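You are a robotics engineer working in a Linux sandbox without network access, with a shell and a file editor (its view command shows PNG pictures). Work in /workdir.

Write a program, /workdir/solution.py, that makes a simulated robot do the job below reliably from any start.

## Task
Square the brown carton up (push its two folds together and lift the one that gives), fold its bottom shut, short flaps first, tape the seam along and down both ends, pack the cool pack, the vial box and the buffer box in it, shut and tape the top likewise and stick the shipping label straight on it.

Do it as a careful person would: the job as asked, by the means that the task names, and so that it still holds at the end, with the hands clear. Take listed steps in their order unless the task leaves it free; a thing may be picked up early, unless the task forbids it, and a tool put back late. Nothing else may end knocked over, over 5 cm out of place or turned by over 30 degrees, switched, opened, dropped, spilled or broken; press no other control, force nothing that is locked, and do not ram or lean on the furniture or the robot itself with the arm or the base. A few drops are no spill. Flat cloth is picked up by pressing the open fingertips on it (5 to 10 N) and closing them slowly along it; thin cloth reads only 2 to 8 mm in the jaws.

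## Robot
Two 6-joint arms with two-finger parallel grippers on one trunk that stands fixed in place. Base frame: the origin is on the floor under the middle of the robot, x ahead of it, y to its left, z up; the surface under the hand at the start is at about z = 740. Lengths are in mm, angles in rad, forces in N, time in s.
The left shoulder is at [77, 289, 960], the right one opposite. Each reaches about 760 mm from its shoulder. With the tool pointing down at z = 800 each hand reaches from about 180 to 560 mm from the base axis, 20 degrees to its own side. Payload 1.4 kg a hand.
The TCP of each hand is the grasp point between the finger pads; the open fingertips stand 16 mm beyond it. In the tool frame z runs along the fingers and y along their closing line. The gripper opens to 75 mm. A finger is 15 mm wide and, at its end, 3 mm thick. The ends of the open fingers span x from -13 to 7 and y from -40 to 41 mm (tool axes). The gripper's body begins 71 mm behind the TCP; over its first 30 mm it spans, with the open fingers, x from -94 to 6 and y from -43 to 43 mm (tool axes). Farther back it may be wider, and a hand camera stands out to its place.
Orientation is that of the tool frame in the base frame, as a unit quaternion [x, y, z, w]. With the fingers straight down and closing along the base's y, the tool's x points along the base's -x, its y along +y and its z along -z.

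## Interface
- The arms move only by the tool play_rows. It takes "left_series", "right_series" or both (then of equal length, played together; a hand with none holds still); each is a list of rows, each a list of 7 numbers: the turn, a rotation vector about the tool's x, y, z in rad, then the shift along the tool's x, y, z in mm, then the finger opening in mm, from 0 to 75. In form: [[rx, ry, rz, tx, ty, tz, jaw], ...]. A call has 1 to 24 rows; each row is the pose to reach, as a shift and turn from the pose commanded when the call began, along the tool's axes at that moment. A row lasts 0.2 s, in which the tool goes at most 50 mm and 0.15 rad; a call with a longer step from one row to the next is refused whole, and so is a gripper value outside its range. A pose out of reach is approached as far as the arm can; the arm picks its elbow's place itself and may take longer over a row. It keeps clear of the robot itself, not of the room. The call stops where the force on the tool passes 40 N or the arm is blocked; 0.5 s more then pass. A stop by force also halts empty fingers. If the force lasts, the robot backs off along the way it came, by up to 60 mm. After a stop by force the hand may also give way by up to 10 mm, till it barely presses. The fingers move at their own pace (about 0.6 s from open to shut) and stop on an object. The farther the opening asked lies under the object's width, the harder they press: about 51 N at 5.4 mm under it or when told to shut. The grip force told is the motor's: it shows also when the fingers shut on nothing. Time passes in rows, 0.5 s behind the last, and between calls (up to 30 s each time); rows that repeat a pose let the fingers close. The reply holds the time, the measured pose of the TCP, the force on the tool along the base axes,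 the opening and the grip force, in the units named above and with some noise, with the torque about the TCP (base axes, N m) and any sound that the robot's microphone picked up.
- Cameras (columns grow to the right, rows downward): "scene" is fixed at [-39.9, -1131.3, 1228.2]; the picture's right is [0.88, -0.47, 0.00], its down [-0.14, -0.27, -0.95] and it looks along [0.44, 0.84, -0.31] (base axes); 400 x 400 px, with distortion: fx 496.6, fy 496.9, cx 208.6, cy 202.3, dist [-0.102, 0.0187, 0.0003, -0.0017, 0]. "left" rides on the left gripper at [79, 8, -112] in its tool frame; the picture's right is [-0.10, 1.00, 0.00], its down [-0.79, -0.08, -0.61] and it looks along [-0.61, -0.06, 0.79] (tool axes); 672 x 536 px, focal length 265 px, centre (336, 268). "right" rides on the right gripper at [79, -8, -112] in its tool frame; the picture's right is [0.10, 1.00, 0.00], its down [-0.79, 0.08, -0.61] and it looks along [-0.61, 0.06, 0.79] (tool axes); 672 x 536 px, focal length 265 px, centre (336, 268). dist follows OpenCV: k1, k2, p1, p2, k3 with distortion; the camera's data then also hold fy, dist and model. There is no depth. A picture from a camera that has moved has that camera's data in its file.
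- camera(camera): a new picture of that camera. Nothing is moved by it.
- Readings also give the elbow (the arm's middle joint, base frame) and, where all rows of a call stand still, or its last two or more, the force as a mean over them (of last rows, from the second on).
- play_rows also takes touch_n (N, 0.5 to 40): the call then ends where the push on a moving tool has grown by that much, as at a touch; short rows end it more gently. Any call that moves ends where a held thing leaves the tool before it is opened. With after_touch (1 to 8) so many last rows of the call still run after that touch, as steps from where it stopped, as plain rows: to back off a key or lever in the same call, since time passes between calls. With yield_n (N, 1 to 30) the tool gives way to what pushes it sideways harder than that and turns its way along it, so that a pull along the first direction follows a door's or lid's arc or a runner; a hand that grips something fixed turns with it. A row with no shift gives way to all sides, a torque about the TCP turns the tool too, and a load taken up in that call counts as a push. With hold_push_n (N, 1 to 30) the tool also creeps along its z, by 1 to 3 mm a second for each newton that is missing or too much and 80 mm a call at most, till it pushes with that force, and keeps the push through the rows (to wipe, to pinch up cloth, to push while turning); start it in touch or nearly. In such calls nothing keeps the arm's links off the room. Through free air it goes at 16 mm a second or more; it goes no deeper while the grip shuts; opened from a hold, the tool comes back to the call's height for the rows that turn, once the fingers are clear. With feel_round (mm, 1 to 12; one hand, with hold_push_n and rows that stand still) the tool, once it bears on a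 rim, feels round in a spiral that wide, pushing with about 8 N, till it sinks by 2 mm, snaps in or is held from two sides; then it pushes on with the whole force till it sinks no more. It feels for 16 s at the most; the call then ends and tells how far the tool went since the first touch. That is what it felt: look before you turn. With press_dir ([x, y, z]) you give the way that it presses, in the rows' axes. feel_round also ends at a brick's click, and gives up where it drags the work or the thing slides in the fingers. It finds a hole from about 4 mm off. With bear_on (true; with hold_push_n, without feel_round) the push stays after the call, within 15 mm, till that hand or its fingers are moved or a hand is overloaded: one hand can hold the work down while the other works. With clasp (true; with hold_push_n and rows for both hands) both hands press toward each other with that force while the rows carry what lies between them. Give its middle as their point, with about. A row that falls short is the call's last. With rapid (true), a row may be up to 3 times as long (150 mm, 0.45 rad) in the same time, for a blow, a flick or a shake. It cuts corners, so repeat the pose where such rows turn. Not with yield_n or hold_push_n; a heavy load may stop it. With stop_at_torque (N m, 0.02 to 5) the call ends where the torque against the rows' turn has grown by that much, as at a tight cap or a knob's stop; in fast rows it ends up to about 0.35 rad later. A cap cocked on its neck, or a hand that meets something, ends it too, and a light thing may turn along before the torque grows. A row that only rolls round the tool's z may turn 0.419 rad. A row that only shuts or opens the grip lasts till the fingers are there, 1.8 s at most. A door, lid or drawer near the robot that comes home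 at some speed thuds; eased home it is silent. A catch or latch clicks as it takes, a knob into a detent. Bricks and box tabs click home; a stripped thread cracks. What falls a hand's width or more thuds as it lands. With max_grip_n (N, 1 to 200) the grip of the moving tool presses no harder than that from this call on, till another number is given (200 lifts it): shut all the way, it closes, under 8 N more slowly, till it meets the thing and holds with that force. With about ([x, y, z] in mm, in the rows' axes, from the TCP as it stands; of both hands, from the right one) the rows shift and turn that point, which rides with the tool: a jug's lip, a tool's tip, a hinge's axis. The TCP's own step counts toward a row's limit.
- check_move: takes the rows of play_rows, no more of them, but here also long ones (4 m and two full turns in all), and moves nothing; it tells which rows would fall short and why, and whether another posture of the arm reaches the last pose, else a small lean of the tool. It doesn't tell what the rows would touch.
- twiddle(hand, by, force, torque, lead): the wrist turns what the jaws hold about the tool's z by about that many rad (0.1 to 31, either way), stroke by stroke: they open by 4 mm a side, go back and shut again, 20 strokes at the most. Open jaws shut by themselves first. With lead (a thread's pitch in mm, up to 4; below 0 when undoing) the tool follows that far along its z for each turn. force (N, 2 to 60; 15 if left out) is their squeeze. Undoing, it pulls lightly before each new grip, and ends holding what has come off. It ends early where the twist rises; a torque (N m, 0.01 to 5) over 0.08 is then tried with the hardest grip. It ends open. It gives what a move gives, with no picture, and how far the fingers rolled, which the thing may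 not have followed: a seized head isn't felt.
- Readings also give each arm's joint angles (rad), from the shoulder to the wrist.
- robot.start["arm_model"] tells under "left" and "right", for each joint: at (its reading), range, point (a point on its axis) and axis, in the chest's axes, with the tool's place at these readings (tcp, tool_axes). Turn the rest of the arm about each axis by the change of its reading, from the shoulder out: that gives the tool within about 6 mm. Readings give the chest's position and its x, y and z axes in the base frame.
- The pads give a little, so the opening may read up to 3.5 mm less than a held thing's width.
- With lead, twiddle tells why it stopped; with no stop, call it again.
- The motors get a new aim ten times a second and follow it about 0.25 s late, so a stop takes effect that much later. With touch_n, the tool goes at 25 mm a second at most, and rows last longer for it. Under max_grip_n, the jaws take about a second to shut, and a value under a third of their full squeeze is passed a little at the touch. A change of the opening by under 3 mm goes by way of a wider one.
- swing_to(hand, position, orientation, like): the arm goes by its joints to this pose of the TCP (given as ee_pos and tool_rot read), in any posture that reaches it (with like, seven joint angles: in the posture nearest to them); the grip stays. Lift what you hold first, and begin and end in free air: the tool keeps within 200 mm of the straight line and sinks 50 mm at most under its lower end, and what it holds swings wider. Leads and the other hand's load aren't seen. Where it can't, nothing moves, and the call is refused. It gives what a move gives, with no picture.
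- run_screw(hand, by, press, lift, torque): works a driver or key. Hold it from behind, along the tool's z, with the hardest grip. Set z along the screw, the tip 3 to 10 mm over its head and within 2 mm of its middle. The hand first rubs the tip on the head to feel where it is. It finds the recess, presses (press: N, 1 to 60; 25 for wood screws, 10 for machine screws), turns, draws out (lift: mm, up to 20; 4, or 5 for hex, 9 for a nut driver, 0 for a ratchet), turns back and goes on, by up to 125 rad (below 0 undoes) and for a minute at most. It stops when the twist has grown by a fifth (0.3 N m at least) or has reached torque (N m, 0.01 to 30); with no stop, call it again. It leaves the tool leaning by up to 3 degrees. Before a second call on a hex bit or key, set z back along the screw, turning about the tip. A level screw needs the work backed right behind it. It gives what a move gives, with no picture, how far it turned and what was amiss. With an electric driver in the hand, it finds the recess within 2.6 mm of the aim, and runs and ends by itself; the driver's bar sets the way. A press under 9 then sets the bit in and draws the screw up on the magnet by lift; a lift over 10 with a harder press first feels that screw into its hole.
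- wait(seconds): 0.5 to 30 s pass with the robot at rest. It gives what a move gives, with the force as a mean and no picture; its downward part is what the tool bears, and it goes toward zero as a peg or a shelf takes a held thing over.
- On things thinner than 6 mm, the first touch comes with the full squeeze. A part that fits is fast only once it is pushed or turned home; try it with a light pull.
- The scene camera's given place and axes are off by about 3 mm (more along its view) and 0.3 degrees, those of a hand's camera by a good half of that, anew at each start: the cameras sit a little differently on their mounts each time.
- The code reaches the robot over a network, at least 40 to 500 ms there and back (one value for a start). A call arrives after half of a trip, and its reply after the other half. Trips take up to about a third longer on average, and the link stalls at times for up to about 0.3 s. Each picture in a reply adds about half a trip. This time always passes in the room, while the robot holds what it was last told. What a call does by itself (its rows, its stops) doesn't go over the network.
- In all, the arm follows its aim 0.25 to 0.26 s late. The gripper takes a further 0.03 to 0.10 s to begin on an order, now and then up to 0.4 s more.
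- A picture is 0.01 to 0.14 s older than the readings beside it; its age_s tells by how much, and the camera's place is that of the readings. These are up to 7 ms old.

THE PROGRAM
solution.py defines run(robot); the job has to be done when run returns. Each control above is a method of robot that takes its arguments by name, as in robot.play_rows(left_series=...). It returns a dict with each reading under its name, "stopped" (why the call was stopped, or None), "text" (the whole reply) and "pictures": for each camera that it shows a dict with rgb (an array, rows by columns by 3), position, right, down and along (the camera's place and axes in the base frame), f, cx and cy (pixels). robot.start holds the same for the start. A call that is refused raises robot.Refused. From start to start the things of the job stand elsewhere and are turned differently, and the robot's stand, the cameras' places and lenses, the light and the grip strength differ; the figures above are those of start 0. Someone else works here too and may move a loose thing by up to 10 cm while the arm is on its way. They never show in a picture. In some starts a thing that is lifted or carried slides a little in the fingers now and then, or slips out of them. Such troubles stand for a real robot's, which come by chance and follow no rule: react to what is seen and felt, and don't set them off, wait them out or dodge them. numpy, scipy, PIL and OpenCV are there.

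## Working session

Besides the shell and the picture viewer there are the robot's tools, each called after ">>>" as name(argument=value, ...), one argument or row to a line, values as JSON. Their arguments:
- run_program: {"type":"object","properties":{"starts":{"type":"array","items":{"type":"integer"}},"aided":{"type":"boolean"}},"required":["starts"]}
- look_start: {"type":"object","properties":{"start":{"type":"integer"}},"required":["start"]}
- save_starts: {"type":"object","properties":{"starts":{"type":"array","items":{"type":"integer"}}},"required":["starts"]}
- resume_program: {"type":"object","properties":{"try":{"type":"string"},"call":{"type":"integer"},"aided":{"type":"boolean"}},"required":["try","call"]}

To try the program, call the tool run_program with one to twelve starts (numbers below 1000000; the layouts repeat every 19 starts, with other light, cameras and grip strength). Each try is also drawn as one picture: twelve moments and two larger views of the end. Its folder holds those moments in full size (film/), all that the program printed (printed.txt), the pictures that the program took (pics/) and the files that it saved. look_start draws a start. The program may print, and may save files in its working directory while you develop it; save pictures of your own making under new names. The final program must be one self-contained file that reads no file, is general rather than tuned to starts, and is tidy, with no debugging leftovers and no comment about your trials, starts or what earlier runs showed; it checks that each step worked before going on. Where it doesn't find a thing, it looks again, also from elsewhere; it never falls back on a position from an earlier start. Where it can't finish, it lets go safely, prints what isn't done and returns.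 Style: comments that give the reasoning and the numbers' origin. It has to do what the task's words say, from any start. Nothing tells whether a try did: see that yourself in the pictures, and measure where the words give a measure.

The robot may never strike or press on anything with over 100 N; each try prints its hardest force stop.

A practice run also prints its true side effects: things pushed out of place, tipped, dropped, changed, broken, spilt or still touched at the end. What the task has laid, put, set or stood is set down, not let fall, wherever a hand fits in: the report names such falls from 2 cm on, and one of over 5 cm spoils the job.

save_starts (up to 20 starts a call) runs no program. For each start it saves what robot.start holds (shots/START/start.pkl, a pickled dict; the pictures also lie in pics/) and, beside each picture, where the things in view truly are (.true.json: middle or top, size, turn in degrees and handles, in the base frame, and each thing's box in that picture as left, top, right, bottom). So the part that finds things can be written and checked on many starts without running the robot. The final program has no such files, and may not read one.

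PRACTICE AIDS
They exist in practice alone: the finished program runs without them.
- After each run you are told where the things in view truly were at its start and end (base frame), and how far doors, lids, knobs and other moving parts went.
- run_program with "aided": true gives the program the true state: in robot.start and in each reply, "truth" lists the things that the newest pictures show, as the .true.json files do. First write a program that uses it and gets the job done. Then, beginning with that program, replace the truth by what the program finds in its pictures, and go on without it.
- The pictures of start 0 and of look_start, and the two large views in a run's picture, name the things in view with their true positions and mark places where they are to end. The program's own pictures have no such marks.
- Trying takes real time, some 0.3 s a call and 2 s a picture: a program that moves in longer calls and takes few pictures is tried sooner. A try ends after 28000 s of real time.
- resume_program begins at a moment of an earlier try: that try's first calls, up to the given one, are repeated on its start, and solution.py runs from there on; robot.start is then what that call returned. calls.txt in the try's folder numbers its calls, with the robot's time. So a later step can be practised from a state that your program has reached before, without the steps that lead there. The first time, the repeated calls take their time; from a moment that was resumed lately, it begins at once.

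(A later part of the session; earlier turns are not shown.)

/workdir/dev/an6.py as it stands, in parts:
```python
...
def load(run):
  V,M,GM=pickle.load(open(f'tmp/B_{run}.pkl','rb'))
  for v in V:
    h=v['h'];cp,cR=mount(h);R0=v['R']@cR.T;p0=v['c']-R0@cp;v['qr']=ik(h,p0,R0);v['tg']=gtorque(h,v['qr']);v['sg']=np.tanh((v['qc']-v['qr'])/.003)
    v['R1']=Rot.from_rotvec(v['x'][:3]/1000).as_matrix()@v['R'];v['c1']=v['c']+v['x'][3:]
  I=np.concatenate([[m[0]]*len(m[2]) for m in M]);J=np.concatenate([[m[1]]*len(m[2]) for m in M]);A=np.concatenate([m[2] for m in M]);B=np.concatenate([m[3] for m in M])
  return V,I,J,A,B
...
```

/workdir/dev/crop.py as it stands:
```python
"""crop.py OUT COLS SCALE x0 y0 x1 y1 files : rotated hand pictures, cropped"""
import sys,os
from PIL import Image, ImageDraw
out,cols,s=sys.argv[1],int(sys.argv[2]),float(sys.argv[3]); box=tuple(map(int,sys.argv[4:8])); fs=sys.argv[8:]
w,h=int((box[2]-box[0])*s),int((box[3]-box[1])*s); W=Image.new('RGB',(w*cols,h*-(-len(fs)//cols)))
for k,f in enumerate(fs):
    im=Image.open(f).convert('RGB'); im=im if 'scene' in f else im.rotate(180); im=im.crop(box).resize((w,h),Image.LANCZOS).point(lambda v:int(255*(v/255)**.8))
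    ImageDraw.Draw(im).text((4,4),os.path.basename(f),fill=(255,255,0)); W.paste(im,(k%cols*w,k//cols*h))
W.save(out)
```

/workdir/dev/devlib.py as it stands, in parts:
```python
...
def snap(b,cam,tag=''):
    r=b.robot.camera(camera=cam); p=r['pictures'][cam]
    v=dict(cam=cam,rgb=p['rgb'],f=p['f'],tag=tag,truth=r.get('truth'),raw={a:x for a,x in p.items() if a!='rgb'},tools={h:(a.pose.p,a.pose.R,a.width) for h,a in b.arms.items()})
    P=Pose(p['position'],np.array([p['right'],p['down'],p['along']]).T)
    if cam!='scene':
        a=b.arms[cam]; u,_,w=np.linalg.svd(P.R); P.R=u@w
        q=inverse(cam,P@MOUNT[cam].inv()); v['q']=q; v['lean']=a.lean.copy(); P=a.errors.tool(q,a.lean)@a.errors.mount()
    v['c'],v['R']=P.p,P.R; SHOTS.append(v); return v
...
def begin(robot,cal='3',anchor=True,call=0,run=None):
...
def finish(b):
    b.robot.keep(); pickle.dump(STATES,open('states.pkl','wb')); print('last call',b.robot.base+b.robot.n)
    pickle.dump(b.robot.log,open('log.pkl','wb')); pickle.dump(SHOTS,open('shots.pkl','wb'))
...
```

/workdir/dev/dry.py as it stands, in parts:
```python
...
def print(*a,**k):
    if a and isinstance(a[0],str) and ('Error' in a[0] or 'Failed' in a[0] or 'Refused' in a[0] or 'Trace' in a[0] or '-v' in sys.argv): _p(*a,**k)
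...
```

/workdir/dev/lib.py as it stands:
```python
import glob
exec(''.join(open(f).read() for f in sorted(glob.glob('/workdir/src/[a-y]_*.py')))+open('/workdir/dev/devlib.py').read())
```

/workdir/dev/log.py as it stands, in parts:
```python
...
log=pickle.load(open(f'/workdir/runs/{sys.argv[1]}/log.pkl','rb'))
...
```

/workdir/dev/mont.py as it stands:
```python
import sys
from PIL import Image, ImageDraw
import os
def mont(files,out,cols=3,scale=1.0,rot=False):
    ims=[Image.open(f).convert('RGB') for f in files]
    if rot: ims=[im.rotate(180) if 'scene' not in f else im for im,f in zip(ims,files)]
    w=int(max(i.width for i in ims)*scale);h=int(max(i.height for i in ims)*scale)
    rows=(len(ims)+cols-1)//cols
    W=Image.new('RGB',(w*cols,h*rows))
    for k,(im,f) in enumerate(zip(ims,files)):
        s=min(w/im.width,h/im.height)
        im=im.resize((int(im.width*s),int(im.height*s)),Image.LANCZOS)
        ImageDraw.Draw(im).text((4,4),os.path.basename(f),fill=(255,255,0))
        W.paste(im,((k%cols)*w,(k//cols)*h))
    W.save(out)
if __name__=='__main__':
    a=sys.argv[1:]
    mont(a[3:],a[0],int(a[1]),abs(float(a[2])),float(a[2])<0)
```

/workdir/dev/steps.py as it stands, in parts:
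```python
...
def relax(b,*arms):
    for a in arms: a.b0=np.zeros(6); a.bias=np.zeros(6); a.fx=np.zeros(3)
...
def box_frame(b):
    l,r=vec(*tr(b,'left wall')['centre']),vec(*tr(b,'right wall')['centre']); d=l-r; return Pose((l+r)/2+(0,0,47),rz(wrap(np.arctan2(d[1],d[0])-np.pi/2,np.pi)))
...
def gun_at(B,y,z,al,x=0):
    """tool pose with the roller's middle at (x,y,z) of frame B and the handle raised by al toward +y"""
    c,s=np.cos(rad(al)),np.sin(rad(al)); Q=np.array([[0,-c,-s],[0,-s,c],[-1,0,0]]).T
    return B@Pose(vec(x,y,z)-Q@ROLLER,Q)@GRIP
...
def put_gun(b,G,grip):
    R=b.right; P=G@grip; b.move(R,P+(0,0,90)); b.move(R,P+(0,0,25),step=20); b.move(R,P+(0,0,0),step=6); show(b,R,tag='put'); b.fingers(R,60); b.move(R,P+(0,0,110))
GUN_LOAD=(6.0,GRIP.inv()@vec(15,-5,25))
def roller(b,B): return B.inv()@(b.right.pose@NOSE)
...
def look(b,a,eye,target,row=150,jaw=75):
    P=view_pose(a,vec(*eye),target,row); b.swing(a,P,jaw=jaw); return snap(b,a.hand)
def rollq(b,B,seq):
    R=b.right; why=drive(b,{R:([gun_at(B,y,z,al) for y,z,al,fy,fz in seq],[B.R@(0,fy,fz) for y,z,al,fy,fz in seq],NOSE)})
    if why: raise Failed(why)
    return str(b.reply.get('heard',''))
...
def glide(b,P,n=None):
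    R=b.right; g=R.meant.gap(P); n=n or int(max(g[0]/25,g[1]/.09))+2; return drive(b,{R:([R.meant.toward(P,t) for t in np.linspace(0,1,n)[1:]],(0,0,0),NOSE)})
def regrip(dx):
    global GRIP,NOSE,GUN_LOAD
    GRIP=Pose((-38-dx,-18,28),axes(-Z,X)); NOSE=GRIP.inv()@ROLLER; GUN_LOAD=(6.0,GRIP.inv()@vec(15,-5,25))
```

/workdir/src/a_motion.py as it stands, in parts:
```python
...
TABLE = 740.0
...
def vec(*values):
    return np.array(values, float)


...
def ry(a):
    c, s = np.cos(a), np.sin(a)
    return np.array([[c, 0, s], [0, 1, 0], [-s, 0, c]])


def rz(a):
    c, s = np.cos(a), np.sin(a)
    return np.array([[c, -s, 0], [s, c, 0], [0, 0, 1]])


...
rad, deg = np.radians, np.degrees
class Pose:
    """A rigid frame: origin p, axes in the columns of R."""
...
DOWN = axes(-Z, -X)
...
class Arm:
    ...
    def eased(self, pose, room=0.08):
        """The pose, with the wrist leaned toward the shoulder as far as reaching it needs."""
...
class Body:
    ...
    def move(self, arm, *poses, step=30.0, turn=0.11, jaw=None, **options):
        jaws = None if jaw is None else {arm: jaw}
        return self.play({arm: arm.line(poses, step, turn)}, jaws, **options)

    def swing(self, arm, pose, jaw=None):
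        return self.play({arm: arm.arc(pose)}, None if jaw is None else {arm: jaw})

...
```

View /workdir/runs/056_start7/film.png

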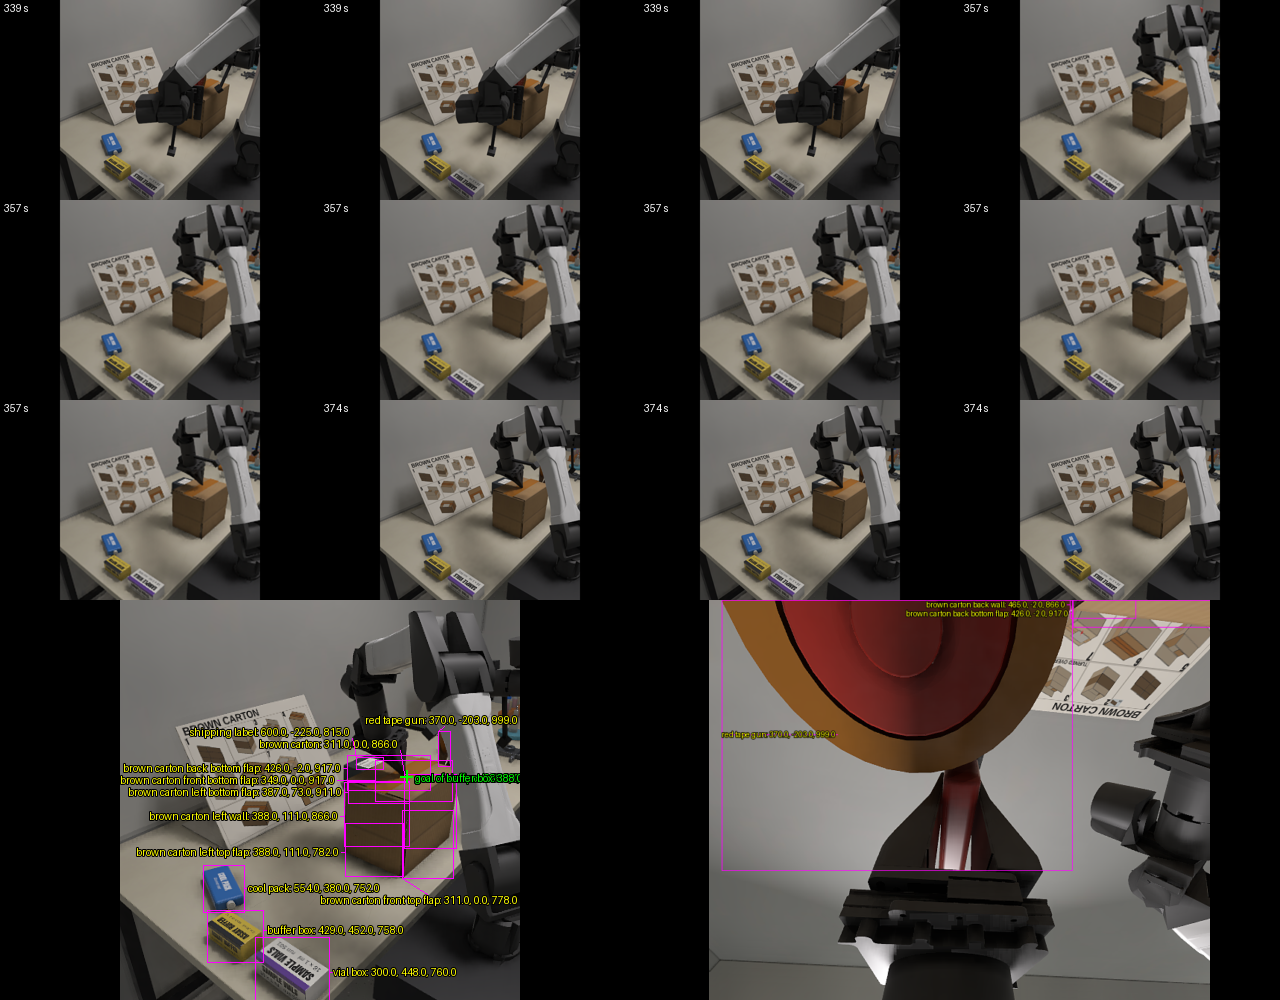

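```bash
cd /workdir; ls runs/056_start7 runs/056_start7/film; tail -8 runs/056_start7/calls.txt | cut -c1-300; python - <<'E'
import pickle,numpy as np
L=pickle.load(open('runs/056_start7/log.pkl','rb'))
for d in L[-5:]:
    print(d['call'][0], d.get('text','')[:900]); print()
E
```

```text
runs/056_start7:
calls.txt
film
film.png
log.pkl
pics
printed.txt
shots.pkl
solution.py
states.pkl

runs/056_start7/film:
00_339s.png
01_339s.png
02_339s.png
03_357s.png
04_357s.png
05_357s.png
06_357s.png
07_357s.png
08_357s.png
09_374s.png
10_374s.png
11_374s.png
196 360.8 s play_rows
197 362.0 s play_rows
198 364.0 s play_rows
199 365.6 s play_rows
200 367.8 s play_rows
201 370.0 s play_rows
202 372.7 s play_rows
203 373.7 s swing_to
play_rows t: 365.6
left_ee_pos: [383.0, 11.4, 929.9]
left_tool_rot: [0.006, 0.983, -0.183, 0.001]
left_ft_force: [-3.3, 1.6, 24.2]
left_ft_torque: [0.03, -0.1, 0.0]
left_width: 0.4
left_grip_force: 44.6
left_joint angles: [0.559, 0.588, 0.0, 1.309, 1.042, 1.26, 0.578]
left_elbow: [201.1, 212.8, 1179.0]
right_ee_pos: [375.6, -177.2, 1045.1]
right_tool_rot: [0.043, 0.688, 0.059, 0.722]
right_ft_force: [-3.1, -4.0, -6.5]
right_ft_torque: [0.02, 0.01, 0.07]
right_width: 22.0
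right_grip_force: 57.0
right_joint angles: [0.654, -0.536, 0.0, 2.803, -0.757, 2.204, 0.108]
right_elbow: [-31.5, -369.4, 1188.3]
right joints allow a turn about the tool's z of: [1.92, -2.094]
chest position: [-0.1, 0.0, 960.1]
chest axes: [[1.0, 0.0, 0.0003], [0.0, 1.0, 0.0], [-0.0003, 0.0, 1.0]]

play_rows t: 367.8
left_ee_pos: [383.0, 11.4, 929.9]
left_tool_rot: [0.006, 0.983, -0.184, 0.0]
left_ft_force: [-2.6, 2.6, 24.1]
left_ft_torque: [0.02, -0.14, -0.04]
left_width: 0.4
left_grip_force: 43.5
left_joint angles: [0.559, 0.588, 0.0, 1.309, 1.042, 1.258, 0.578]
left_elbow: [201.1, 212.8, 1179.0]
right_ee_pos: [375.0, -176.4, 1067.6]
right_tool_rot: [0.044, 0.686, 0.063, 0.723]
right_ft_force: [-1.3, -3.3, -9.6]
right_ft_torque: [-0.29, -0.09, -0.06]
right_width: 22.0
right_grip_force: 57.4
right_joint angles: [0.656, -0.592, 0.0, 2.733, -0.639, 2.204, 0.112]
right_elbow: [-41.5, -379.2, 1178.8]
right joints allow a turn about the tool's z of: [1.745, -2.094]
chest position: [-0.1, 0.0, 960.1]
chest axes: [[1.0, 0.0, 0.0003], [0.0, 1.0, 0.0001], [-0.0003, -0.0001, 1.0]]

play_rows t: 370.0
left_ee_pos: [382.9, 11.5, 929.9]
left_tool_rot: [0.006, 0.983, -0.184, 0.0]
left_ft_force: [-1.9, 1.9, 24.1]
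left_ft_torque: [0.02, -0.11, -0.04]
left_width: 0.4
left_grip_force: 43.9
left_joint angles: [0.559, 0.59, 0.0, 1.309, 1.042, 1.258, 0.578]
left_elbow: [201.1, 212.8, 1179.0]
right_ee_pos: [374.8, -175.6, 1088.0]
right_tool_rot: [0.045, 0.687, 0.064, 0.722]
right_ft_force: [0.0, -3.5, -8.8]
right_ft_torque: [-0.58, -0.1, -0.04]
right_width: 22.0
right_grip_force: 57.0
right_joint angles: [0.658, -0.623, 0.0, 2.66, -0.531, 2.203, 0.115]
right_elbow: [-44.8, -382.9, 1174.0]
right joints allow a turn about the tool's z of: [1.745, -2.094]
chest position: [-0.1, -0.1, 960.1]
chest axes: [[1.0, 0.0, 0.0003], [0.0, 1.0, 0.0001], [-0.0003, -0.0001, 1.0]]

play_rows t: 372.7
left_ee_pos: [383.4, 7.9, 937.2]
left_tool_rot: [0.005, 0.98, -0.199, 0.0]
left_ft_force: [1.7, -0.4, 2.5]
left_ft_torque: [-0.06, 0.01, -0.02]
left_width: 0.4
left_grip_force: 43.7
left_joint angles: [0.555, 0.581, 0.0, 1.3, 1.042, 1.232, 0.581]
left_elbow: [198.2, 212.0, 1179.5]
right_ee_pos: [373.4, -180.9, 1082.9]
right_tool_rot: [0.027, 0.718, 0.032, 0.694]
right_ft_force: [1.6, -1.1, -1.2]
right_ft_torque: [0.14, -0.12, 0.01]
right_width: 22.0
right_grip_force: 56.9
right_joint angles: [0.654, -0.632, 0.0, 2.594, -0.349, 2.217, 0.106]
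right_elbow: [-48.5, -381.3, 1172.4]
right joints allow a turn about the tool's z of: [1.92, -2.094]
chest position: [0.2, 0.0, 960.1]
chest axes: [[1.0, 0.0, 0.0], [0.0, 1.0, 0.0], [0.0, 0.0, 1.0]]
heard: rip, rip, snap
stops so far: 1
stopped in row 7 (right hand): the arm was blocked; the commanded pose is now the measured one

swing_to t: 373.7
left_ee_pos: [384.2, 9.1, 936.8]
left_tool_rot: [0.005, 0.981, -0.195, 0.002]
left_ft_force: [-0.1, -0.1, 1.6]
left_ft_torque: [-0.02, 0.06, 0.0]
left_width: 0.4
left_grip_force: 43.6
left_joint angles: [0.555, 0.581, 0.0, 1.3, 1.042, 1.241, 0.579]
left_elbow: [198.2, 212.0, 1179.5]
right_ee_pos: [369.9, -181.7, 1061.2]
right_tool_rot: [0.011, 0.743, 0.019, 0.669]
right_ft_force: [0.9, 0.2, -1.4]
right_ft_torque: [0.13, -0.06, 0.04]
right_width: 22.0
right_grip_force: 57.1
right_joint angles: [0.654, -0.625, 0.0, 2.606, -0.283, 2.208, 0.12]
right_elbow: [-47.9, -384.6, 1173.6]
chest position: [0.1, 0.0, 960.1]
chest axes: [[1.0, 0.0, 0.0], [0.0, 1.0, 0.0], [0.0, 0.0, 1.0]]
stops so far: 1
```

```bash
cd /workdir; cat dev/log.py; cat dev/chk.sh dev/mk.sh; python - <<'E'
import pickle,numpy as np
np.set_printoptions(precision=2,suppress=True,linewidth=170)
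L=pickle.load(open('runs/056_start7/log.pkl','rb'))
for i,d in enumerate(L): print(i,d['call'][0], d.get('heard'),d.get('stopped'), len(d['call'][1].get('right_series',[])))
print(np.array(L[-2]['call'][1]['right_series']))
S=pickle.load(open('runs/056_start7/states.pkl','rb'))
for k in (200,201): print(S[k]['right']['aim'],S[k]['right']['goal'],S[k]['right']['bias'])
E
grep -l "blocked" runs/*/printed.txt
```

```text
import sys,pickle
exec(open('/workdir/dev/lib.py').read())
log=pickle.load(open(f'/workdir/runs/{sys.argv[1]}/log.pkl','rb'))
a,c=int(sys.argv[2]),int(sys.argv[3])
T={}
for i,d in enumerate(log):
    for t in d.get('truth') or []: T[t['name']]=t
    if a<=i<=c:
        w=T.get('brown carton left wall',{}).get('now'); k=T.get('brown carton',{})
        print(i,d['call'][0][:5],'t%.0f'%d.get('t',0),*[f"{h[0]} {np.array(d[h+'_ee_pos'])} F{np.array(d[h+'_ft_force'])} w{d[h+'_width']:.0f}" for h in SIDE if h+'_ee_pos' in d],w,k.get('centre'),k.get('yaw'),k.get('tilt'),d.get('stopped') or '')
#!/bin/bash
# chk.sh EXP RUN IDX : build, dry-run, rebuild
cd /workdir; dev/mk.sh $1; sed -i "s/raise Failed('jam')/pass/" solution.py; python3 dev/dry.py $2 $3 $4 2>&1 | tail -30; dev/mk.sh $1
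#!/bin/bash
cd /workdir; cat src/[a-y]_*.py dev/devlib.py dev/steps.py $1 > solution.py; python3 -m py_compile solution.py
0 start None None 0
1 play_rows None None 17
2 camera None None 0
3 play_rows None None 0
4 play_rows None None 0
5 play_rows None None 0
6 play_rows None None 0
7 play_rows None None 0
8 play_rows None None 0
9 play_rows None None 2
10 play_rows None None 5
11 play_rows None None 4
12 play_rows None None 7
13 play_rows None None 7
14 play_rows rip, rip, snap stopped in row 7 (right hand): the arm was blocked; the commanded pose is now the measured one 7
15 swing_to None None 0
[[ -0.05  -0.01   0.07  -5.81  14.9   -0.66   0.  ]
 [ -0.05  -0.01   0.07  -5.81  14.9   -0.66   0.  ]
 [ -0.05  -0.01   0.07  -9.46  16.02   0.02   0.  ]
 [ -0.05  -0.01   0.07 -13.33  17.21   0.74   0.  ]
 [ -0.05  -0.01   0.07 -17.19  18.4    1.47   0.  ]
 [ -0.05  -0.01   0.07 -21.04  19.59   2.21   0.  ]
 [ -0.05  -0.01   0.07 -24.89  20.78   2.95   0.  ]]
[ 0.67 -0.61  2.69 -0.75  2.17  0.16] [ 0.65 -0.59  2.72 -0.63  2.2   0.1 ] [ 0.01 -0.01 -0.02 -0.12 -0.03  0.05]
[ 0.68 -0.65  2.61 -0.65  2.14  0.2 ] [ 0.65 -0.62  2.65 -0.52  2.2   0.1 ] [ 0.02 -0.01 -0.03 -0.14 -0.06  0.09]
runs/056_start7/printed.txt
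```

```bash
cd /workdir; cat > dev/e26.py <<'E'
def run(robot):
    b=begin(robot,'7',call=203,run='056_start7');L,R=b.left,b.right
    try:
        B=Pose(*MEMO['B'])+(0,0,0); regrip(7.8); R.load=GUN_LOAD; relax(b,L,R)
        b.move(L,L.meant+(0,0,60)); b.swing(L,Pose((350,250,1030),DOWN))
        glide(b,gun_at(B,-200,-20,100)); glide(b,gun_at(B,-300,60,100)); print(b.reply.get('heard')); Q=rz(rad(70)); G=Pose(vec(420,-400,TABLE)-Q@(37,8,0),Q); b.swing(R,G@GRIP+(0,0,160)); put_gun(b,G,GRIP); R.load=None; relax(b,R)
        b.move(R,R.meant+(0,0,60)); look(b,R,(330,-370,1000),(385,-113,880))
    except Exception as e: print(repr(e))
    finish(b)
E
dev/chk.sh dev/e26.py 056_start7 15
```

```text
dry ok, t=32
```

>>> resume_program(
  try="056_start7",
  call=203,
  aided=true,
)

```text
start 7: the program ran to its end; ended at 406 s after 15 calls; force stops 0; side effects: none; picture: runs/057_start7/film.png
truly, at the start (base frame, mm): brown carton middle [415.0, 75.0, 742.0], turned -90.0 degrees; cool pack middle [554.0, 380.0, 752.0], turned 157.0 degrees; brown carton inside top [370.0, 75.0, 818.0], turned -90.0 degrees; vial box middle [370.0, 260.0, 760.0], turned -2.0 degrees; buffer box middle [502.0, 255.0, 758.0], turned -47.0 degrees; shipping label middle [600.0, -225.0, 815.0], turned -90.0 degrees; brown carton back bottom flap middle [326.0, -75.0, 751.0], turned to 0.0 degrees (shut 90.0, open 0.0); brown carton left bottom flap middle [330.0, 110.0, 748.0], turned to 0.0 degrees (shut 90.0, open 0.0); brown carton back wall middle [415.0, -75.0, 751.0], turned to 178.0 degrees (shut 90.0, open 0.0); brown carton front bottom flap middle [326.0, 75.0, 742.0], turned to 0.0 degrees (shut 90.0, open 0.0); brown carton left wall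 middle [415.0, 110.0, 748.0], turned to 2.0 degrees (shut 90.0, open 0.0); brown carton back top flap middle [504.0, -75.0, 751.0], turned to 0.0 degrees (shut 90.0, open 0.0); brown carton left top flap middle [500.0, 110.0, 748.0], turned to 0.0 degrees (shut 90.0, open 0.0); brown carton front top flap middle [504.0, 75.0, 742.0], turned to 0.0 degrees (shut 90.0, open 0.0); red tape gun middle [439.0, -351.0, 769.0], turned 10.0 degrees; label feeder middle [626.0, -225.0, 777.0], turned -90.0 degrees
truly, at the end (base frame, mm): brown carton middle [311.0, 0.0, 866.0], turned -90.0 degrees; cool pack middle [554.0, 380.0, 752.0], turned 157.0 degrees; brown carton inside top [388.0, 0.0, 911.0], turned -90.0 degrees; vial box middle [300.0, 448.0, 760.0], turned 0.0 degrees; buffer box middle [429.0, 452.0, 758.0], turned 1.0 degrees; shipping label middle [600.0, -225.0, 815.0], turned -90.0 degrees; brown carton right wall middle [388.0, -113.0, 866.0], turned to 89.3 degrees (shut 90.0, open 0.0); brown carton right bottom flap middle [388.0, -74.0, 911.0], turned to 93.7 degrees (shut 90.0, open 0.0); brown carton left bottom flap middle [387.0, 73.0, 911.0], turned to 92.7 degrees (shut 90.0, open 0.0); brown carton left wall middle [388.0, 111.0, 866.0], turned to 89.3 degrees (shut 90.0, open 0.0); brown carton right top flap middle [387.0, -113.0, 782.0], turned to -0.0 degrees (shut 90.0, open 0.0); brown carton front bottom flap middle [349.0, 0.0, 917.0], turned to 90.5 degrees (shut 90.0, open 0.0); brown carton back bottom flap middle [426.0, -2.0, 917.0], turned to 90.5 degrees (shut 90.0, open 0.0); brown carton back wall middle [464.0, -2.0, 866.0], turned to 90.7 degrees (shut 90.0, open 0.0); brown carton left top flap middle [388.0, 111.0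, 782.0], turned to 0.0 degrees (shut 90.0, open 0.0); red tape gun middle [435.0, -471.0, 769.0], turned 70.0 degrees
truly, parts that move: brown carton back bottom flap turns from 90 (shut) to 0 (open) degrees: 0 at the start, 0 to 90.5 on the way, 90.5 at the end; brown carton left bottom flap turns from 90 (shut) to 0 (open) degrees: 0 at the start, 0 to 92.9 on the way, 92.7 at the end; brown carton back wall turns from 90 (shut) to 0 (open) degrees: 178 at the start, 90.7 to 178 on the way, 90.7 at the end; brown carton front bottom flap turns from 90 (shut) to 0 (open) degrees: 0 at the start, 0 to 90.5 on the way, 90.5 at the end; brown carton left wall turns from 90 (shut) to 0 (open) degrees: 2 at the start, 2 to 89.3 on the way, 89.3 at the end; brown carton back top flap turns from 90 (shut) to 0 (open) degrees: 0 at the start, 0 to 1.2 on the way, 0.5 at the end; brown carton left top flap turns from 90 (shut) to 0 (open) degrees: 0 at the start, 0 to 0 on the way, 0 at the end; brown carton front top flap turns from 90 (shut) to 0 (open) degrees: 0 at the start, -0.7 to 0 on the way, -0 at the end
None
#212 put r at [ 436.3 -508.9  779.6] off [ 20.6 -22.4  11.6] turn [-5.4 -4.2  0.1] F [ 0.5 -0.9  1. ] w 22.0 g 57 
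last call 218
```

```bash
cd /workdir; ls runs/057_start7/pics; python dev/crop.py tmp/m.png 1 2 100 150 572 536 $(ls runs/057_start7/pics/*right.png | tail -1)
```

```text
271_right.json
271_right.png
```

View /workdir/tmp/m.png

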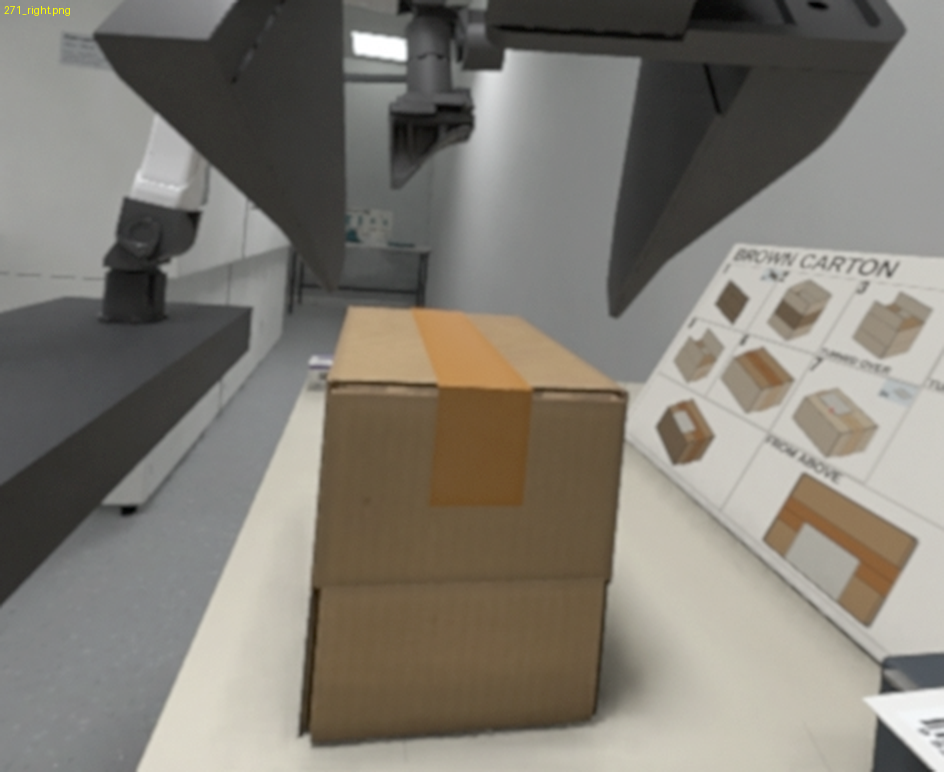

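```bash
cd /workdir; cat dev/e21.py; cat dev/e24.py; cat runs/047_start7/printed.txt | cut -c1-250 | tail -20; cat runs/051_start7/printed.txt | cut -c1-250 | tail -30
```

```text
def run(robot):
    b=begin(robot,'7',call=164,run='047_start7');L,R=b.left,b.right
    try:
        B=Pose(*MEMO['B'])+(-4,0,0); R.load=GUN_LOAD
        b.swing(L,L.eased(Pose((450,330,1000),rz(rad(-80))@ry(-rad(35))@DOWN))); b.swing(L,L.eased(Pose((380,480,950),rz(rad(-60))@ry(-rad(15))@DOWN)))
        roll(b,B,[(y,11.5,al,1,-8) for y,al in np.linspace((-40,95),(40,80),10)])
        roll(b,B,[(y,11.5,al,1,-7) for y,al in np.linspace((46,80),(96,65),8)]); snap(b,'left')
        roll(b,B,[(y,z,65,1,-f) for y,z,f in ((100,11.5,5),(103,11.5,3),(106,12,0),(112,13,0),(122,13,0),(135,12,0))])
        for y,z in ((150,-10),(150,-30),(148,-45),(142,-55)):
            p=B.inv()@(R.meant@NOSE); roll(b,B,[(a,c,65,0,0) for a,c in np.linspace(p[1:],(y,z),4)[1:]])
        snap(b,'left'); snap(b,'scene')
        for al in (70,75,80,85): roll(b,B,[(142,-55,al,0,0)]*2)
        snap(b,'left'); snap(b,'scene')
        roll(b,B,[(y,-55,85,0,0) for y in (150,160,170)]); snap(b,'left'); snap(b,'scene')
    except Exception as e: print(repr(e))
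    finish(b)
def run(robot):
    b=begin(robot,'7',call=197,run='051_start7');L,R=b.left,b.right
    try:
        regrip(11); R.load=GUN_LOAD
        b.swing(L,Pose((350,250,1030),DOWN)); b.swing(L,Pose((330,500,980),DOWN))
        def frame(lane): snap(b,'scene'); return box_frame(b)+(lane-4,0,7)
        def st(B): return f'{roller(b,B)} {alpha(b,B):.0f} {box_frame(b).p}'
        def cut(B,y,al,steps):
            rollq(b,B,[(y,11,a,0,-6) for a in np.linspace(al,100,14)])
            for a in steps:
                h=rollq(b,B,[(y,11,a,0,-6)]*3); g=rollq(b,B,[(v,11,a,0,-6) for v in np.linspace(y+4,y+20,5)]); y+=20; print(' cut',a,h,'|',g,st(B))
                if 'snap' in h+g: break
            print(' lift',rollq(b,B,[(y,11,a,0,0)]+[(y+z/2,z,a,0,0) for z in (15,20,30,45,60)]))
        for lane,als,steps in ((0,(30,65),(115,123,131,139)),(-48,(83,90,97,110),(112,120,128,136)),(48,(86,93,100,110),(124,132,140))):
          for al in als:
            B=frame(lane); y=-55
            glide(b,gun_at(B,y,55,al)); rollq(b,B,[(y,z,al,0,0) for z in (40,25,18,14,12)])
            h=rollq(b,B,[(y,11,al,0,-f) for f in (3,6,8,8)]+[(v,11,al,0,-8) for v in np.linspace(y+4,y+28,7)]); y+=28; print('al',al,h,st(B))
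            if h: cut(B,y,al,steps); break
            rollq(b,B,[(y,11,al,0,-f) for f in (4,0)]+[(y,z,al,0,0) for z in (20,40)])
        glide(b,gun_at(B,-300,110,100)); b.swing(L,Pose((350,250,1030),DOWN))
        look(b,L,(290,130,1150),(385,0,920))
    except Exception as e: print(repr(e))
    finish(b)
#148  [-140.  -25.   95.    0.    0.] at [  -2.9 -142.9  -28.9] F [-0.3 -2.5 -2.6] T [-0.   0.1  0.1] w22.0 box [389.5  -1.  913. ] -0.3 90 [89.6, 90.4] 
#149  [-123.  -25.   95.    4.    0.] at [   0.3 -122.5  -27.4] F [-1.3 -5.5 -6.1] T [-0.5  0.   0.1] w22.0 box [389.5  -1.  913. ] -0.3 90 [89.6, 90.4] 
#150  [-123.    0.   95.    3.    0.] at [  -0.8 -122.7   -2.8] F [ 2.1 -3.2 -8. ] T [-0.2 -0.1  0. ] w22.0 box [389.5  -1.  913. ] -0.3 90 [89.6, 90.4] 
#151  [-104.   16.   95.    0.    0.] at [   3.4 -100.9   16.2] F [-1.4 -2.7 -7.4] T [ 0.1 -0.   0.1] w22.0 box [389.5  -1.  913. ] -0.3 90 [89.6, 90.4] 
#152  [-104.   12.   95.    0.   -4.] at [   3.5 -100.9   11.1] F [0.3 0.2 2.7] T [0.2 0.2 0. ] w22.0 box [389.5  -1.  913. ] -0.3 90 [90.3, 90.5] 
#153  [-84.   11.5  95.    0.   -6. ] at [  5.4 -82.2  11.2] F [-1.1 -4.5 -0.2] T [0.3 0.2 0.1] w22.0 box [389.5  -1.  913. ] -0.3 90 [90.4, 90.5]  heard:rip
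#154  [-64.   11.5  95.    0.   -6. ] at [  5.2 -62.3  11.6] F [-0.7 -3.6 -0.5] T [0.3 0.1 0.1] w22.0 box [389.5  -1.  913. ] -0.3 90 [90.4, 90.5]  heard:rip
#155  [-44.   11.5  95.    0.   -6. ] at [  5.9 -43.8  11.2] F [-1.6 -4.  -0.1] T [0.2 0.1 0.1] w22.0 box [389.5  -1.  913. ] -0.3 90 [90.4, 90.5]  heard:rip
#156  [-44.   11.5  95.    0.  -12. ] at [  3.6 -43.8   7.9] F [-0.5 -2.3  4.9] T [0.5 0.1 0.1] w22.0 box [389.5  -1.  913. ] -0.3 90 [90.5, 90.5] 
[92.8, 92.0, 90.5, 90.5]
gun 76.0 91 [-0.4 -0.7  0.8] [-1.3 -0.3  2.5]
['cool pack', 'vial box', 'buffer box', 'red tape gun', 'label feeder', 'leaflet', 'shipping label', 'rotor bucket']
last call 164
#188  [200. 110. 100.   0.   0.] at [ -0.3 199.8 115.7] F [-1.7 -8.5 -8.4] T [ 0.2 -0.   0.1] w22.0 box [389.  -1. 913.] 0.0 90 [90.4, 90.2] 
last call 197
```

```bash
cd /workdir; cat > dev/e27.py <<'E'
def run(robot):
    b=begin(robot,'7',call=164,run='047_start7');L,R=b.left,b.right
    try:
        B=Pose(*MEMO['B'])+(-4,0,0); R.load=GUN_LOAD
        b.swing(L,L.eased(Pose((450,330,1000),rz(rad(-80))@ry(-rad(35))@DOWN))); b.swing(L,L.eased(Pose((380,480,950),rz(rad(-60))@ry(-rad(15))@DOWN)))
        def seg(y0,y1,z,f):
            h=rollq(b,B,[(y0,z,90,0,-f)]*2)+'|'+rollq(b,B,[(y,z,90,.3,-f) for y in np.linspace(y0+4,y1,int((y1-y0)/4))]); print(y1,z,f,h,roller(b,B),R.force,box_frame(b).p)
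        seg(-44,-30,11.5,7); seg(-30,10,11.5,2.5); snap(b,'left'); seg(10,50,15,0); snap(b,'left')
        rollq(b,B,[(50,12,90,0,-f) for f in (0,2,4)]); seg(50,62,11.5,7); snap(b,'left')
        rollq(b,B,[(62,11.5,90,0,-f) for f in (4,0)])
        for y,z in ((62,20),(62,30),(50,30),(35,30),(20,40),(0,60),(-60,90)):
            glide(b,gun_at(B,y,z,90),5); print(y,z,b.reply.get('heard'),roller(b,B),box_frame(b).p)
        glide(b,gun_at(B,-300,110,100)); b.swing(L,Pose((350,250,1030),DOWN))
        look(b,L,(290,130,1150),(385,0,920))
    except Exception as e: print(repr(e))
    finish(b)
E
dev/chk.sh dev/e27.py 047_start7 17
```

```text
dry ok, t=43
```

>>> resume_program(
  try="047_start7",
  call=164,
  aided=true,
)

```text
start 7: the program ran to its end; ended at 354 s after 26 calls; force stops 0; side effects: sh gun is still touched; picture: runs/058_start7/film.png
truly, at the start (base frame, mm): brown carton middle [415.0, 75.0, 742.0], turned -90.0 degrees; cool pack middle [554.0, 380.0, 752.0], turned 157.0 degrees; brown carton inside top [370.0, 75.0, 818.0], turned -90.0 degrees; vial box middle [370.0, 260.0, 760.0], turned -2.0 degrees; buffer box middle [502.0, 255.0, 758.0], turned -47.0 degrees; shipping label middle [600.0, -225.0, 815.0], turned -90.0 degrees; brown carton back bottom flap middle [326.0, -75.0, 751.0], turned to 0.0 degrees (shut 90.0, open 0.0); brown carton left bottom flap middle [330.0, 110.0, 748.0], turned to 0.0 degrees (shut 90.0, open 0.0); brown carton back wall middle [415.0, -75.0, 751.0], turned to 178.0 degrees (shut 90.0, open 0.0); brown carton front bottom flap middle [326.0, 75.0, 742.0], turned to 0.0 degrees (shut 90.0, open 0.0); brown carton left wall middle [415.0, 110.0, 748.0], turned to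 2.0 degrees (shut 90.0, open 0.0); brown carton back top flap middle [504.0, -75.0, 751.0], turned to 0.0 degrees (shut 90.0, open 0.0); brown carton left top flap middle [500.0, 110.0, 748.0], turned to 0.0 degrees (shut 90.0, open 0.0); brown carton front top flap middle [504.0, 75.0, 742.0], turned to 0.0 degrees (shut 90.0, open 0.0); red tape gun middle [439.0, -351.0, 769.0], turned 10.0 degrees; label feeder middle [626.0, -225.0, 777.0], turned -90.0 degrees
truly, at the end (base frame, mm): brown carton middle [312.0, 0.0, 866.0], turned -90.0 degrees; cool pack middle [554.0, 380.0, 752.0], turned 157.0 degrees; brown carton inside top [388.0, 0.0, 911.0], turned -90.0 degrees; vial box middle [300.0, 448.0, 760.0], turned 0.0 degrees; buffer box middle [429.0, 452.0, 758.0], turned 1.0 degrees; shipping label middle [600.0, -225.0, 815.0], turned -90.0 degrees; red tape gun middle [383.0, -382.0, 1152.0], turned 93.0 degrees; brown carton front bottom flap middle [350.0, 0.0, 917.0], turned to 90.4 degrees (shut 90.0, open 0.0); brown carton left bottom flap middle [388.0, 73.0, 912.0], turned to 92.1 degrees (shut 90.0, open 0.0); brown carton back bottom flap middle [427.0, -2.0, 917.0], turned to 90.2 degrees (shut 90.0, open 0.0); brown carton right bottom flap middle [389.0, -74.0, 912.0], turned to 91.6 degrees (shut 90.0, open 0.0); brown carton left wall middle [389.0, 111.0, 866.0], turned to 89.3 degrees (shut 90.0, open 0.0); brown carton back wall middle [465.0, -2.0, 866.0], turned to 90.7 degrees (shut 90.0, open 0.0); brown carton front top flap middle [311.0, 0.0, 778.0], turned to -0.7 degrees (shut 90.0, open 0.0); brown carton left top flap middle [389.0, 111.0, 782.0], turned to 0.0 degrees (shut 90.0, open 0.0)
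truly, parts that move: brown carton back bottom flap turns from 90 (shut) to 0 (open) degrees: 0 at the start, 0 to 90.4 on the way, 90.2 at the end; brown carton left bottom flap turns from 90 (shut) to 0 (open) degrees: 0 at the start, 0 to 92.8 on the way, 92.1 at the end; brown carton back wall turns from 90 (shut) to 0 (open) degrees: 178 at the start, 90.7 to 178 on the way, 90.7 at the end; brown carton front bottom flap turns from 90 (shut) to 0 (open) degrees: 0 at the start, 0 to 90.5 on the way, 90.4 at the end; brown carton left wall turns from 90 (shut) to 0 (open) degrees: 2 at the start, 2 to 89.3 on the way, 89.3 at the end; brown carton back top flap turns from 90 (shut) to 0 (open) degrees: 0 at the start, 0 to 1.4 on the way, 1.2 at the end; brown carton left top flap turns from 90 (shut) to 0 (open) degrees: 0 at the start, 0 to 0 on the way, 0 at the end; brown carton front top flap turns from 90 (shut) to 0 (open) degrees: 0 at the start, -1.3 to 0 on the way, -0.7 at the end
-30 11.5 7 |rip [  4.1 -30.6  10.2] [-1.6 -4.   0.2] [389.  -1. 913.]
10 11.5 2.5 | [ 2.4 13.7 12.7] [-0.6 -5.  -3.9] [389.  -1. 913.]
50 15 0 | [ 0.5 55.6 16.7] [-2.  -3.9 -5.8] [389.  -1. 913.]
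62 11.5 7 |rip [ 3.5 63.8 10. ] [-0.4 -5.3 -0.3] [389.  -1. 913.]
62 20 None [ 1.6 62.3 19.9] [389.  -1. 913.]
62 30 None [ 0.5 63.2 29.1] [389.  -1. 913.]
50 30 None [-0.6 53.7 28.6] [389.  -1. 913.]
35 30 None [ 0.4 38.5 32.1] [389.  -1. 913.]
20 40 None [-0.7 19.6 37.6] [389.  -1. 913.]
0 60 None [ 0.3  1.9 61. ] [389.  -1. 913.]
-60 90 snap [  1.4 -58.3  90. ] [389.  -1. 913.]
last call 190
```

```bash
cd /workdir; python dev/crop.py tmp/m.png 2 1 60 120 620 536 $(ls runs/058_start7/pics/*left.png | tail -4)
```

```text
(no output)
```

View /workdir/tmp/m.png

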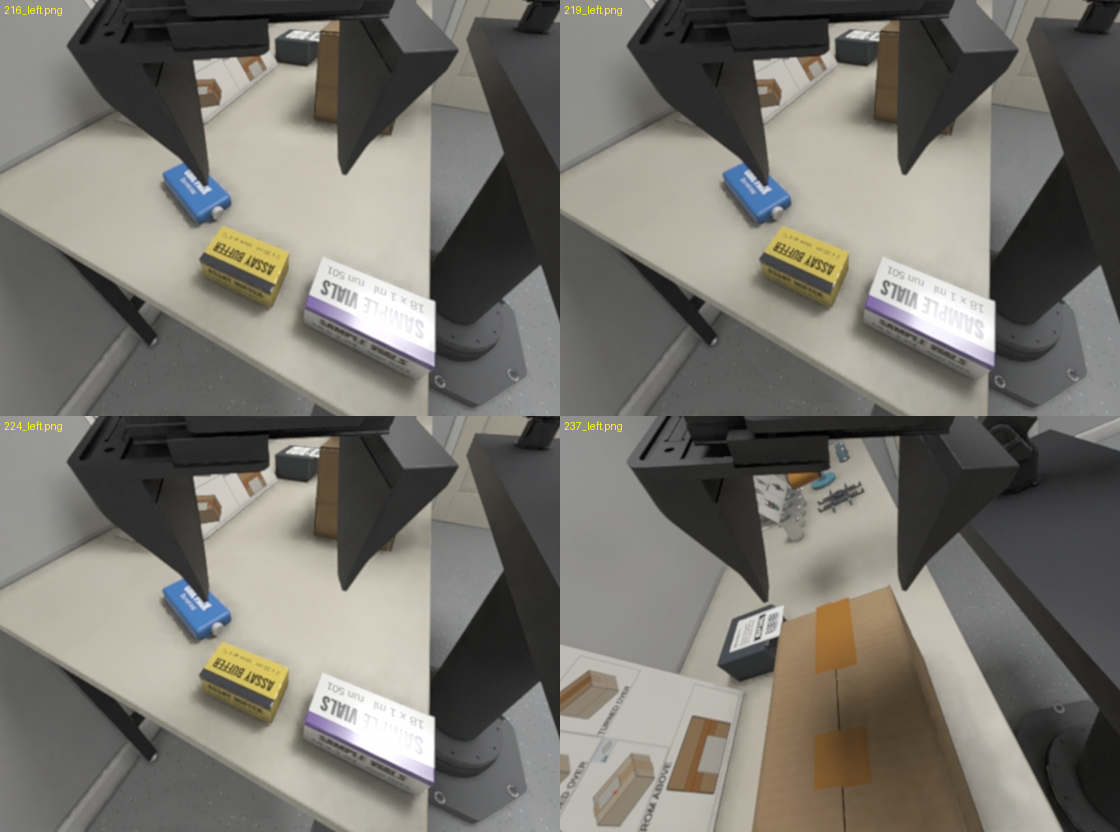

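```bash
cd /workdir; cat dev/hand.py; cat dev/lib.py; cat dev/dry.py; python dev/mont.py tmp/m.png 4 -1 $(for i in 0 1 2 3 4 5 6 7 8 9 10 11; do echo shots/$i/pics/*scene.png; done)
```

```text
def hand_cloud(jaw=0):
    P=[]
    for z in np.arange(16,-67,-6.):
        k=(16-z)/82
        for x in np.linspace(-10-80*k,6,int(2+12*k)):
            for s in (-1,1):
                for y in (0,3+30*k): P.append((x,s*(jaw/2+y),z))
    for z in (-71,-85):
        for x in np.linspace(-90,6,9):
            for y in np.linspace(-50,50,9): P.append((x,y,z))
    for z in np.arange(-90,-200,-12.):
        for a in np.arange(12)*np.pi/6: P.append((-44+35*np.cos(a),35*np.sin(a),z))
    for x in np.linspace(62,105,5):
        for y in np.linspace(-22,22,4):
            for z in np.linspace(-99,-145,5): P.append((x,y,z))
    for x in np.linspace(0,60,6):
        for y in (-12,12): P.append((x,y,-135))
    return np.array(P)
from scipy.spatial import cKDTree
def clearance(A,B,ja=0,jb=0):
    a,c=A@hand_cloud(ja),B@hand_cloud(jb); d,i=cKDTree(a).query(c); k=d.argmin(); return d[k],hand_cloud(ja)[i[k]],hand_cloud(jb)[k]
def seg(a,b,r,n=None):
    n=n or int(np.linalg.norm(b-a)/15)+2; return np.c_[np.linspace(a,b,n),np.full(n,r)]
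def arm_balls(hand,q,jaw=0):
    (S,E,W4,W5),T=chain(hand,q); up=unit(E-S); side=unit(np.cross(Z,S-arm_base(hand))); fore=rot(side*(q[2]))@up; knee=W4-245*fore
    H=T@hand_cloud(jaw)
    return np.vstack([seg(arm_base(hand)-(0,0,70),arm_base(hand),50),seg(S,E,42),seg(E,knee,45),seg(knee,W4,36),seg(W4,W5,42),np.c_[H,np.full(len(H),2)]])
def gun_balls(G):
    P=[seg(vec(-143,-18,29),vec(-25,-18,29),19),seg(vec(143,-52,14),vec(143,-52,44),13),seg(vec(143,-52,3),vec(0,-20,3),8)]
    for a in np.arange(12)*np.pi/6: P.append(seg(vec(37+42*np.cos(a),8+42*np.sin(a),14),vec(37+42*np.cos(a),8+42*np.sin(a),44),13))
    P=np.vstack(P); return np.c_[G@P[:,:3],P[:,3]]
def gap(A,B):
    D=np.linalg.norm(A[:,None,:3]-B[None,:,:3],axis=2)-A[:,None,3]-B[None,:,3]; return D.min()
def platform_gap(A):
    A=A[8:]; d=np.maximum(np.abs(A[:,:3]-(30,0,876))-(100,380,17),0); return (np.linalg.norm(d,axis=1)-A[:,3]).min()
import glob
exec(''.join(open(f).read() for f in sorted(glob.glob('/workdir/src/[a-y]_*.py')))+open('/workdir/dev/devlib.py').read())
"""dry.py RUN [index]: plays solution.py on an ideal robot that starts from that run's logged state"""
import sys,pickle,os
src=open('/workdir/solution.py').read(); exec(src)
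log=pickle.load(open(f'/workdir/runs/{sys.argv[1]}/log.pkl','rb')); n=int(sys.argv[2]) if len(sys.argv)>2 else len(log)-1
class Fake:
    class Refused(Exception): pass
    def __init__(s):
        s.d={};T={}
        for d in log[:n+1]:
            s.d.update({k:v for k,v in d.items() if k not in('pictures','call','truth')})
            for t in d.get('truth') or []: T[t['name']]=t
        s.d['truth']=list(T.values()); s.d['stopped']=None; s.d['pictures']={}; s.start=dict(s.d); s.d['truth']=[]; s.t=0
        s.P={h:forward(h,np.delete(s.d[h+'_joint angles'],2)) for h in SIDE}
    def put(s,h,P):
        q=inverse(h,P); assert joint_room(q)>-0.01,(h,P.p); s.P[h]=P; s.d[h+'_joint angles']=np.insert(q,2,0).tolist()
    def play_rows(s,**k):
        for h in SIDE:
            rows=k.get(h+'_series')
            if rows is None: continue
            assert 1<=len(rows)<=24; P0=last=s.P[h]
            for r in rows:
                P=P0@Pose(r[3:6],rot(r[:3])); g=last.gap(P); assert g[0]<=50 and g[1]<=.15 and 0<=r[6]<=75,(g,r); s.put(h,P); last=P
            s.d[h+'_width']=max(rows[-1][6],22); m=len(rows)
        s.t+=.2*m+.8; return dict(s.d)
    def swing_to(s,hand,position,orientation,like=None): s.put(hand,Pose(position,Rotation.from_quat(orientation).as_matrix())); return dict(s.d)
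    def wait(s,seconds): s.t+=seconds; return dict(s.d)
    def camera(s,camera):
        C=s.P[camera]@MOUNT[camera] if camera!='scene' else Pose()
        return dict(s.d,pictures={camera:dict(rgb=np.zeros((536,672,3),np.uint8),f=265,position=C.p,right=C.R[:,0],down=C.R[:,1],along=C.R[:,2])})
os.chdir('/workdir/tmp'); show=lambda *a,**k:None; _p=print
def print(*a,**k):
    if a and isinstance(a[0],str) and ('Error' in a[0] or 'Failed' in a[0] or 'Refused' in a[0] or 'Trace' in a[0] or '-v' in sys.argv): _p(*a,**k)
f=Fake(); run(f); _p('dry ok, t=%.0f'%f.t)
```

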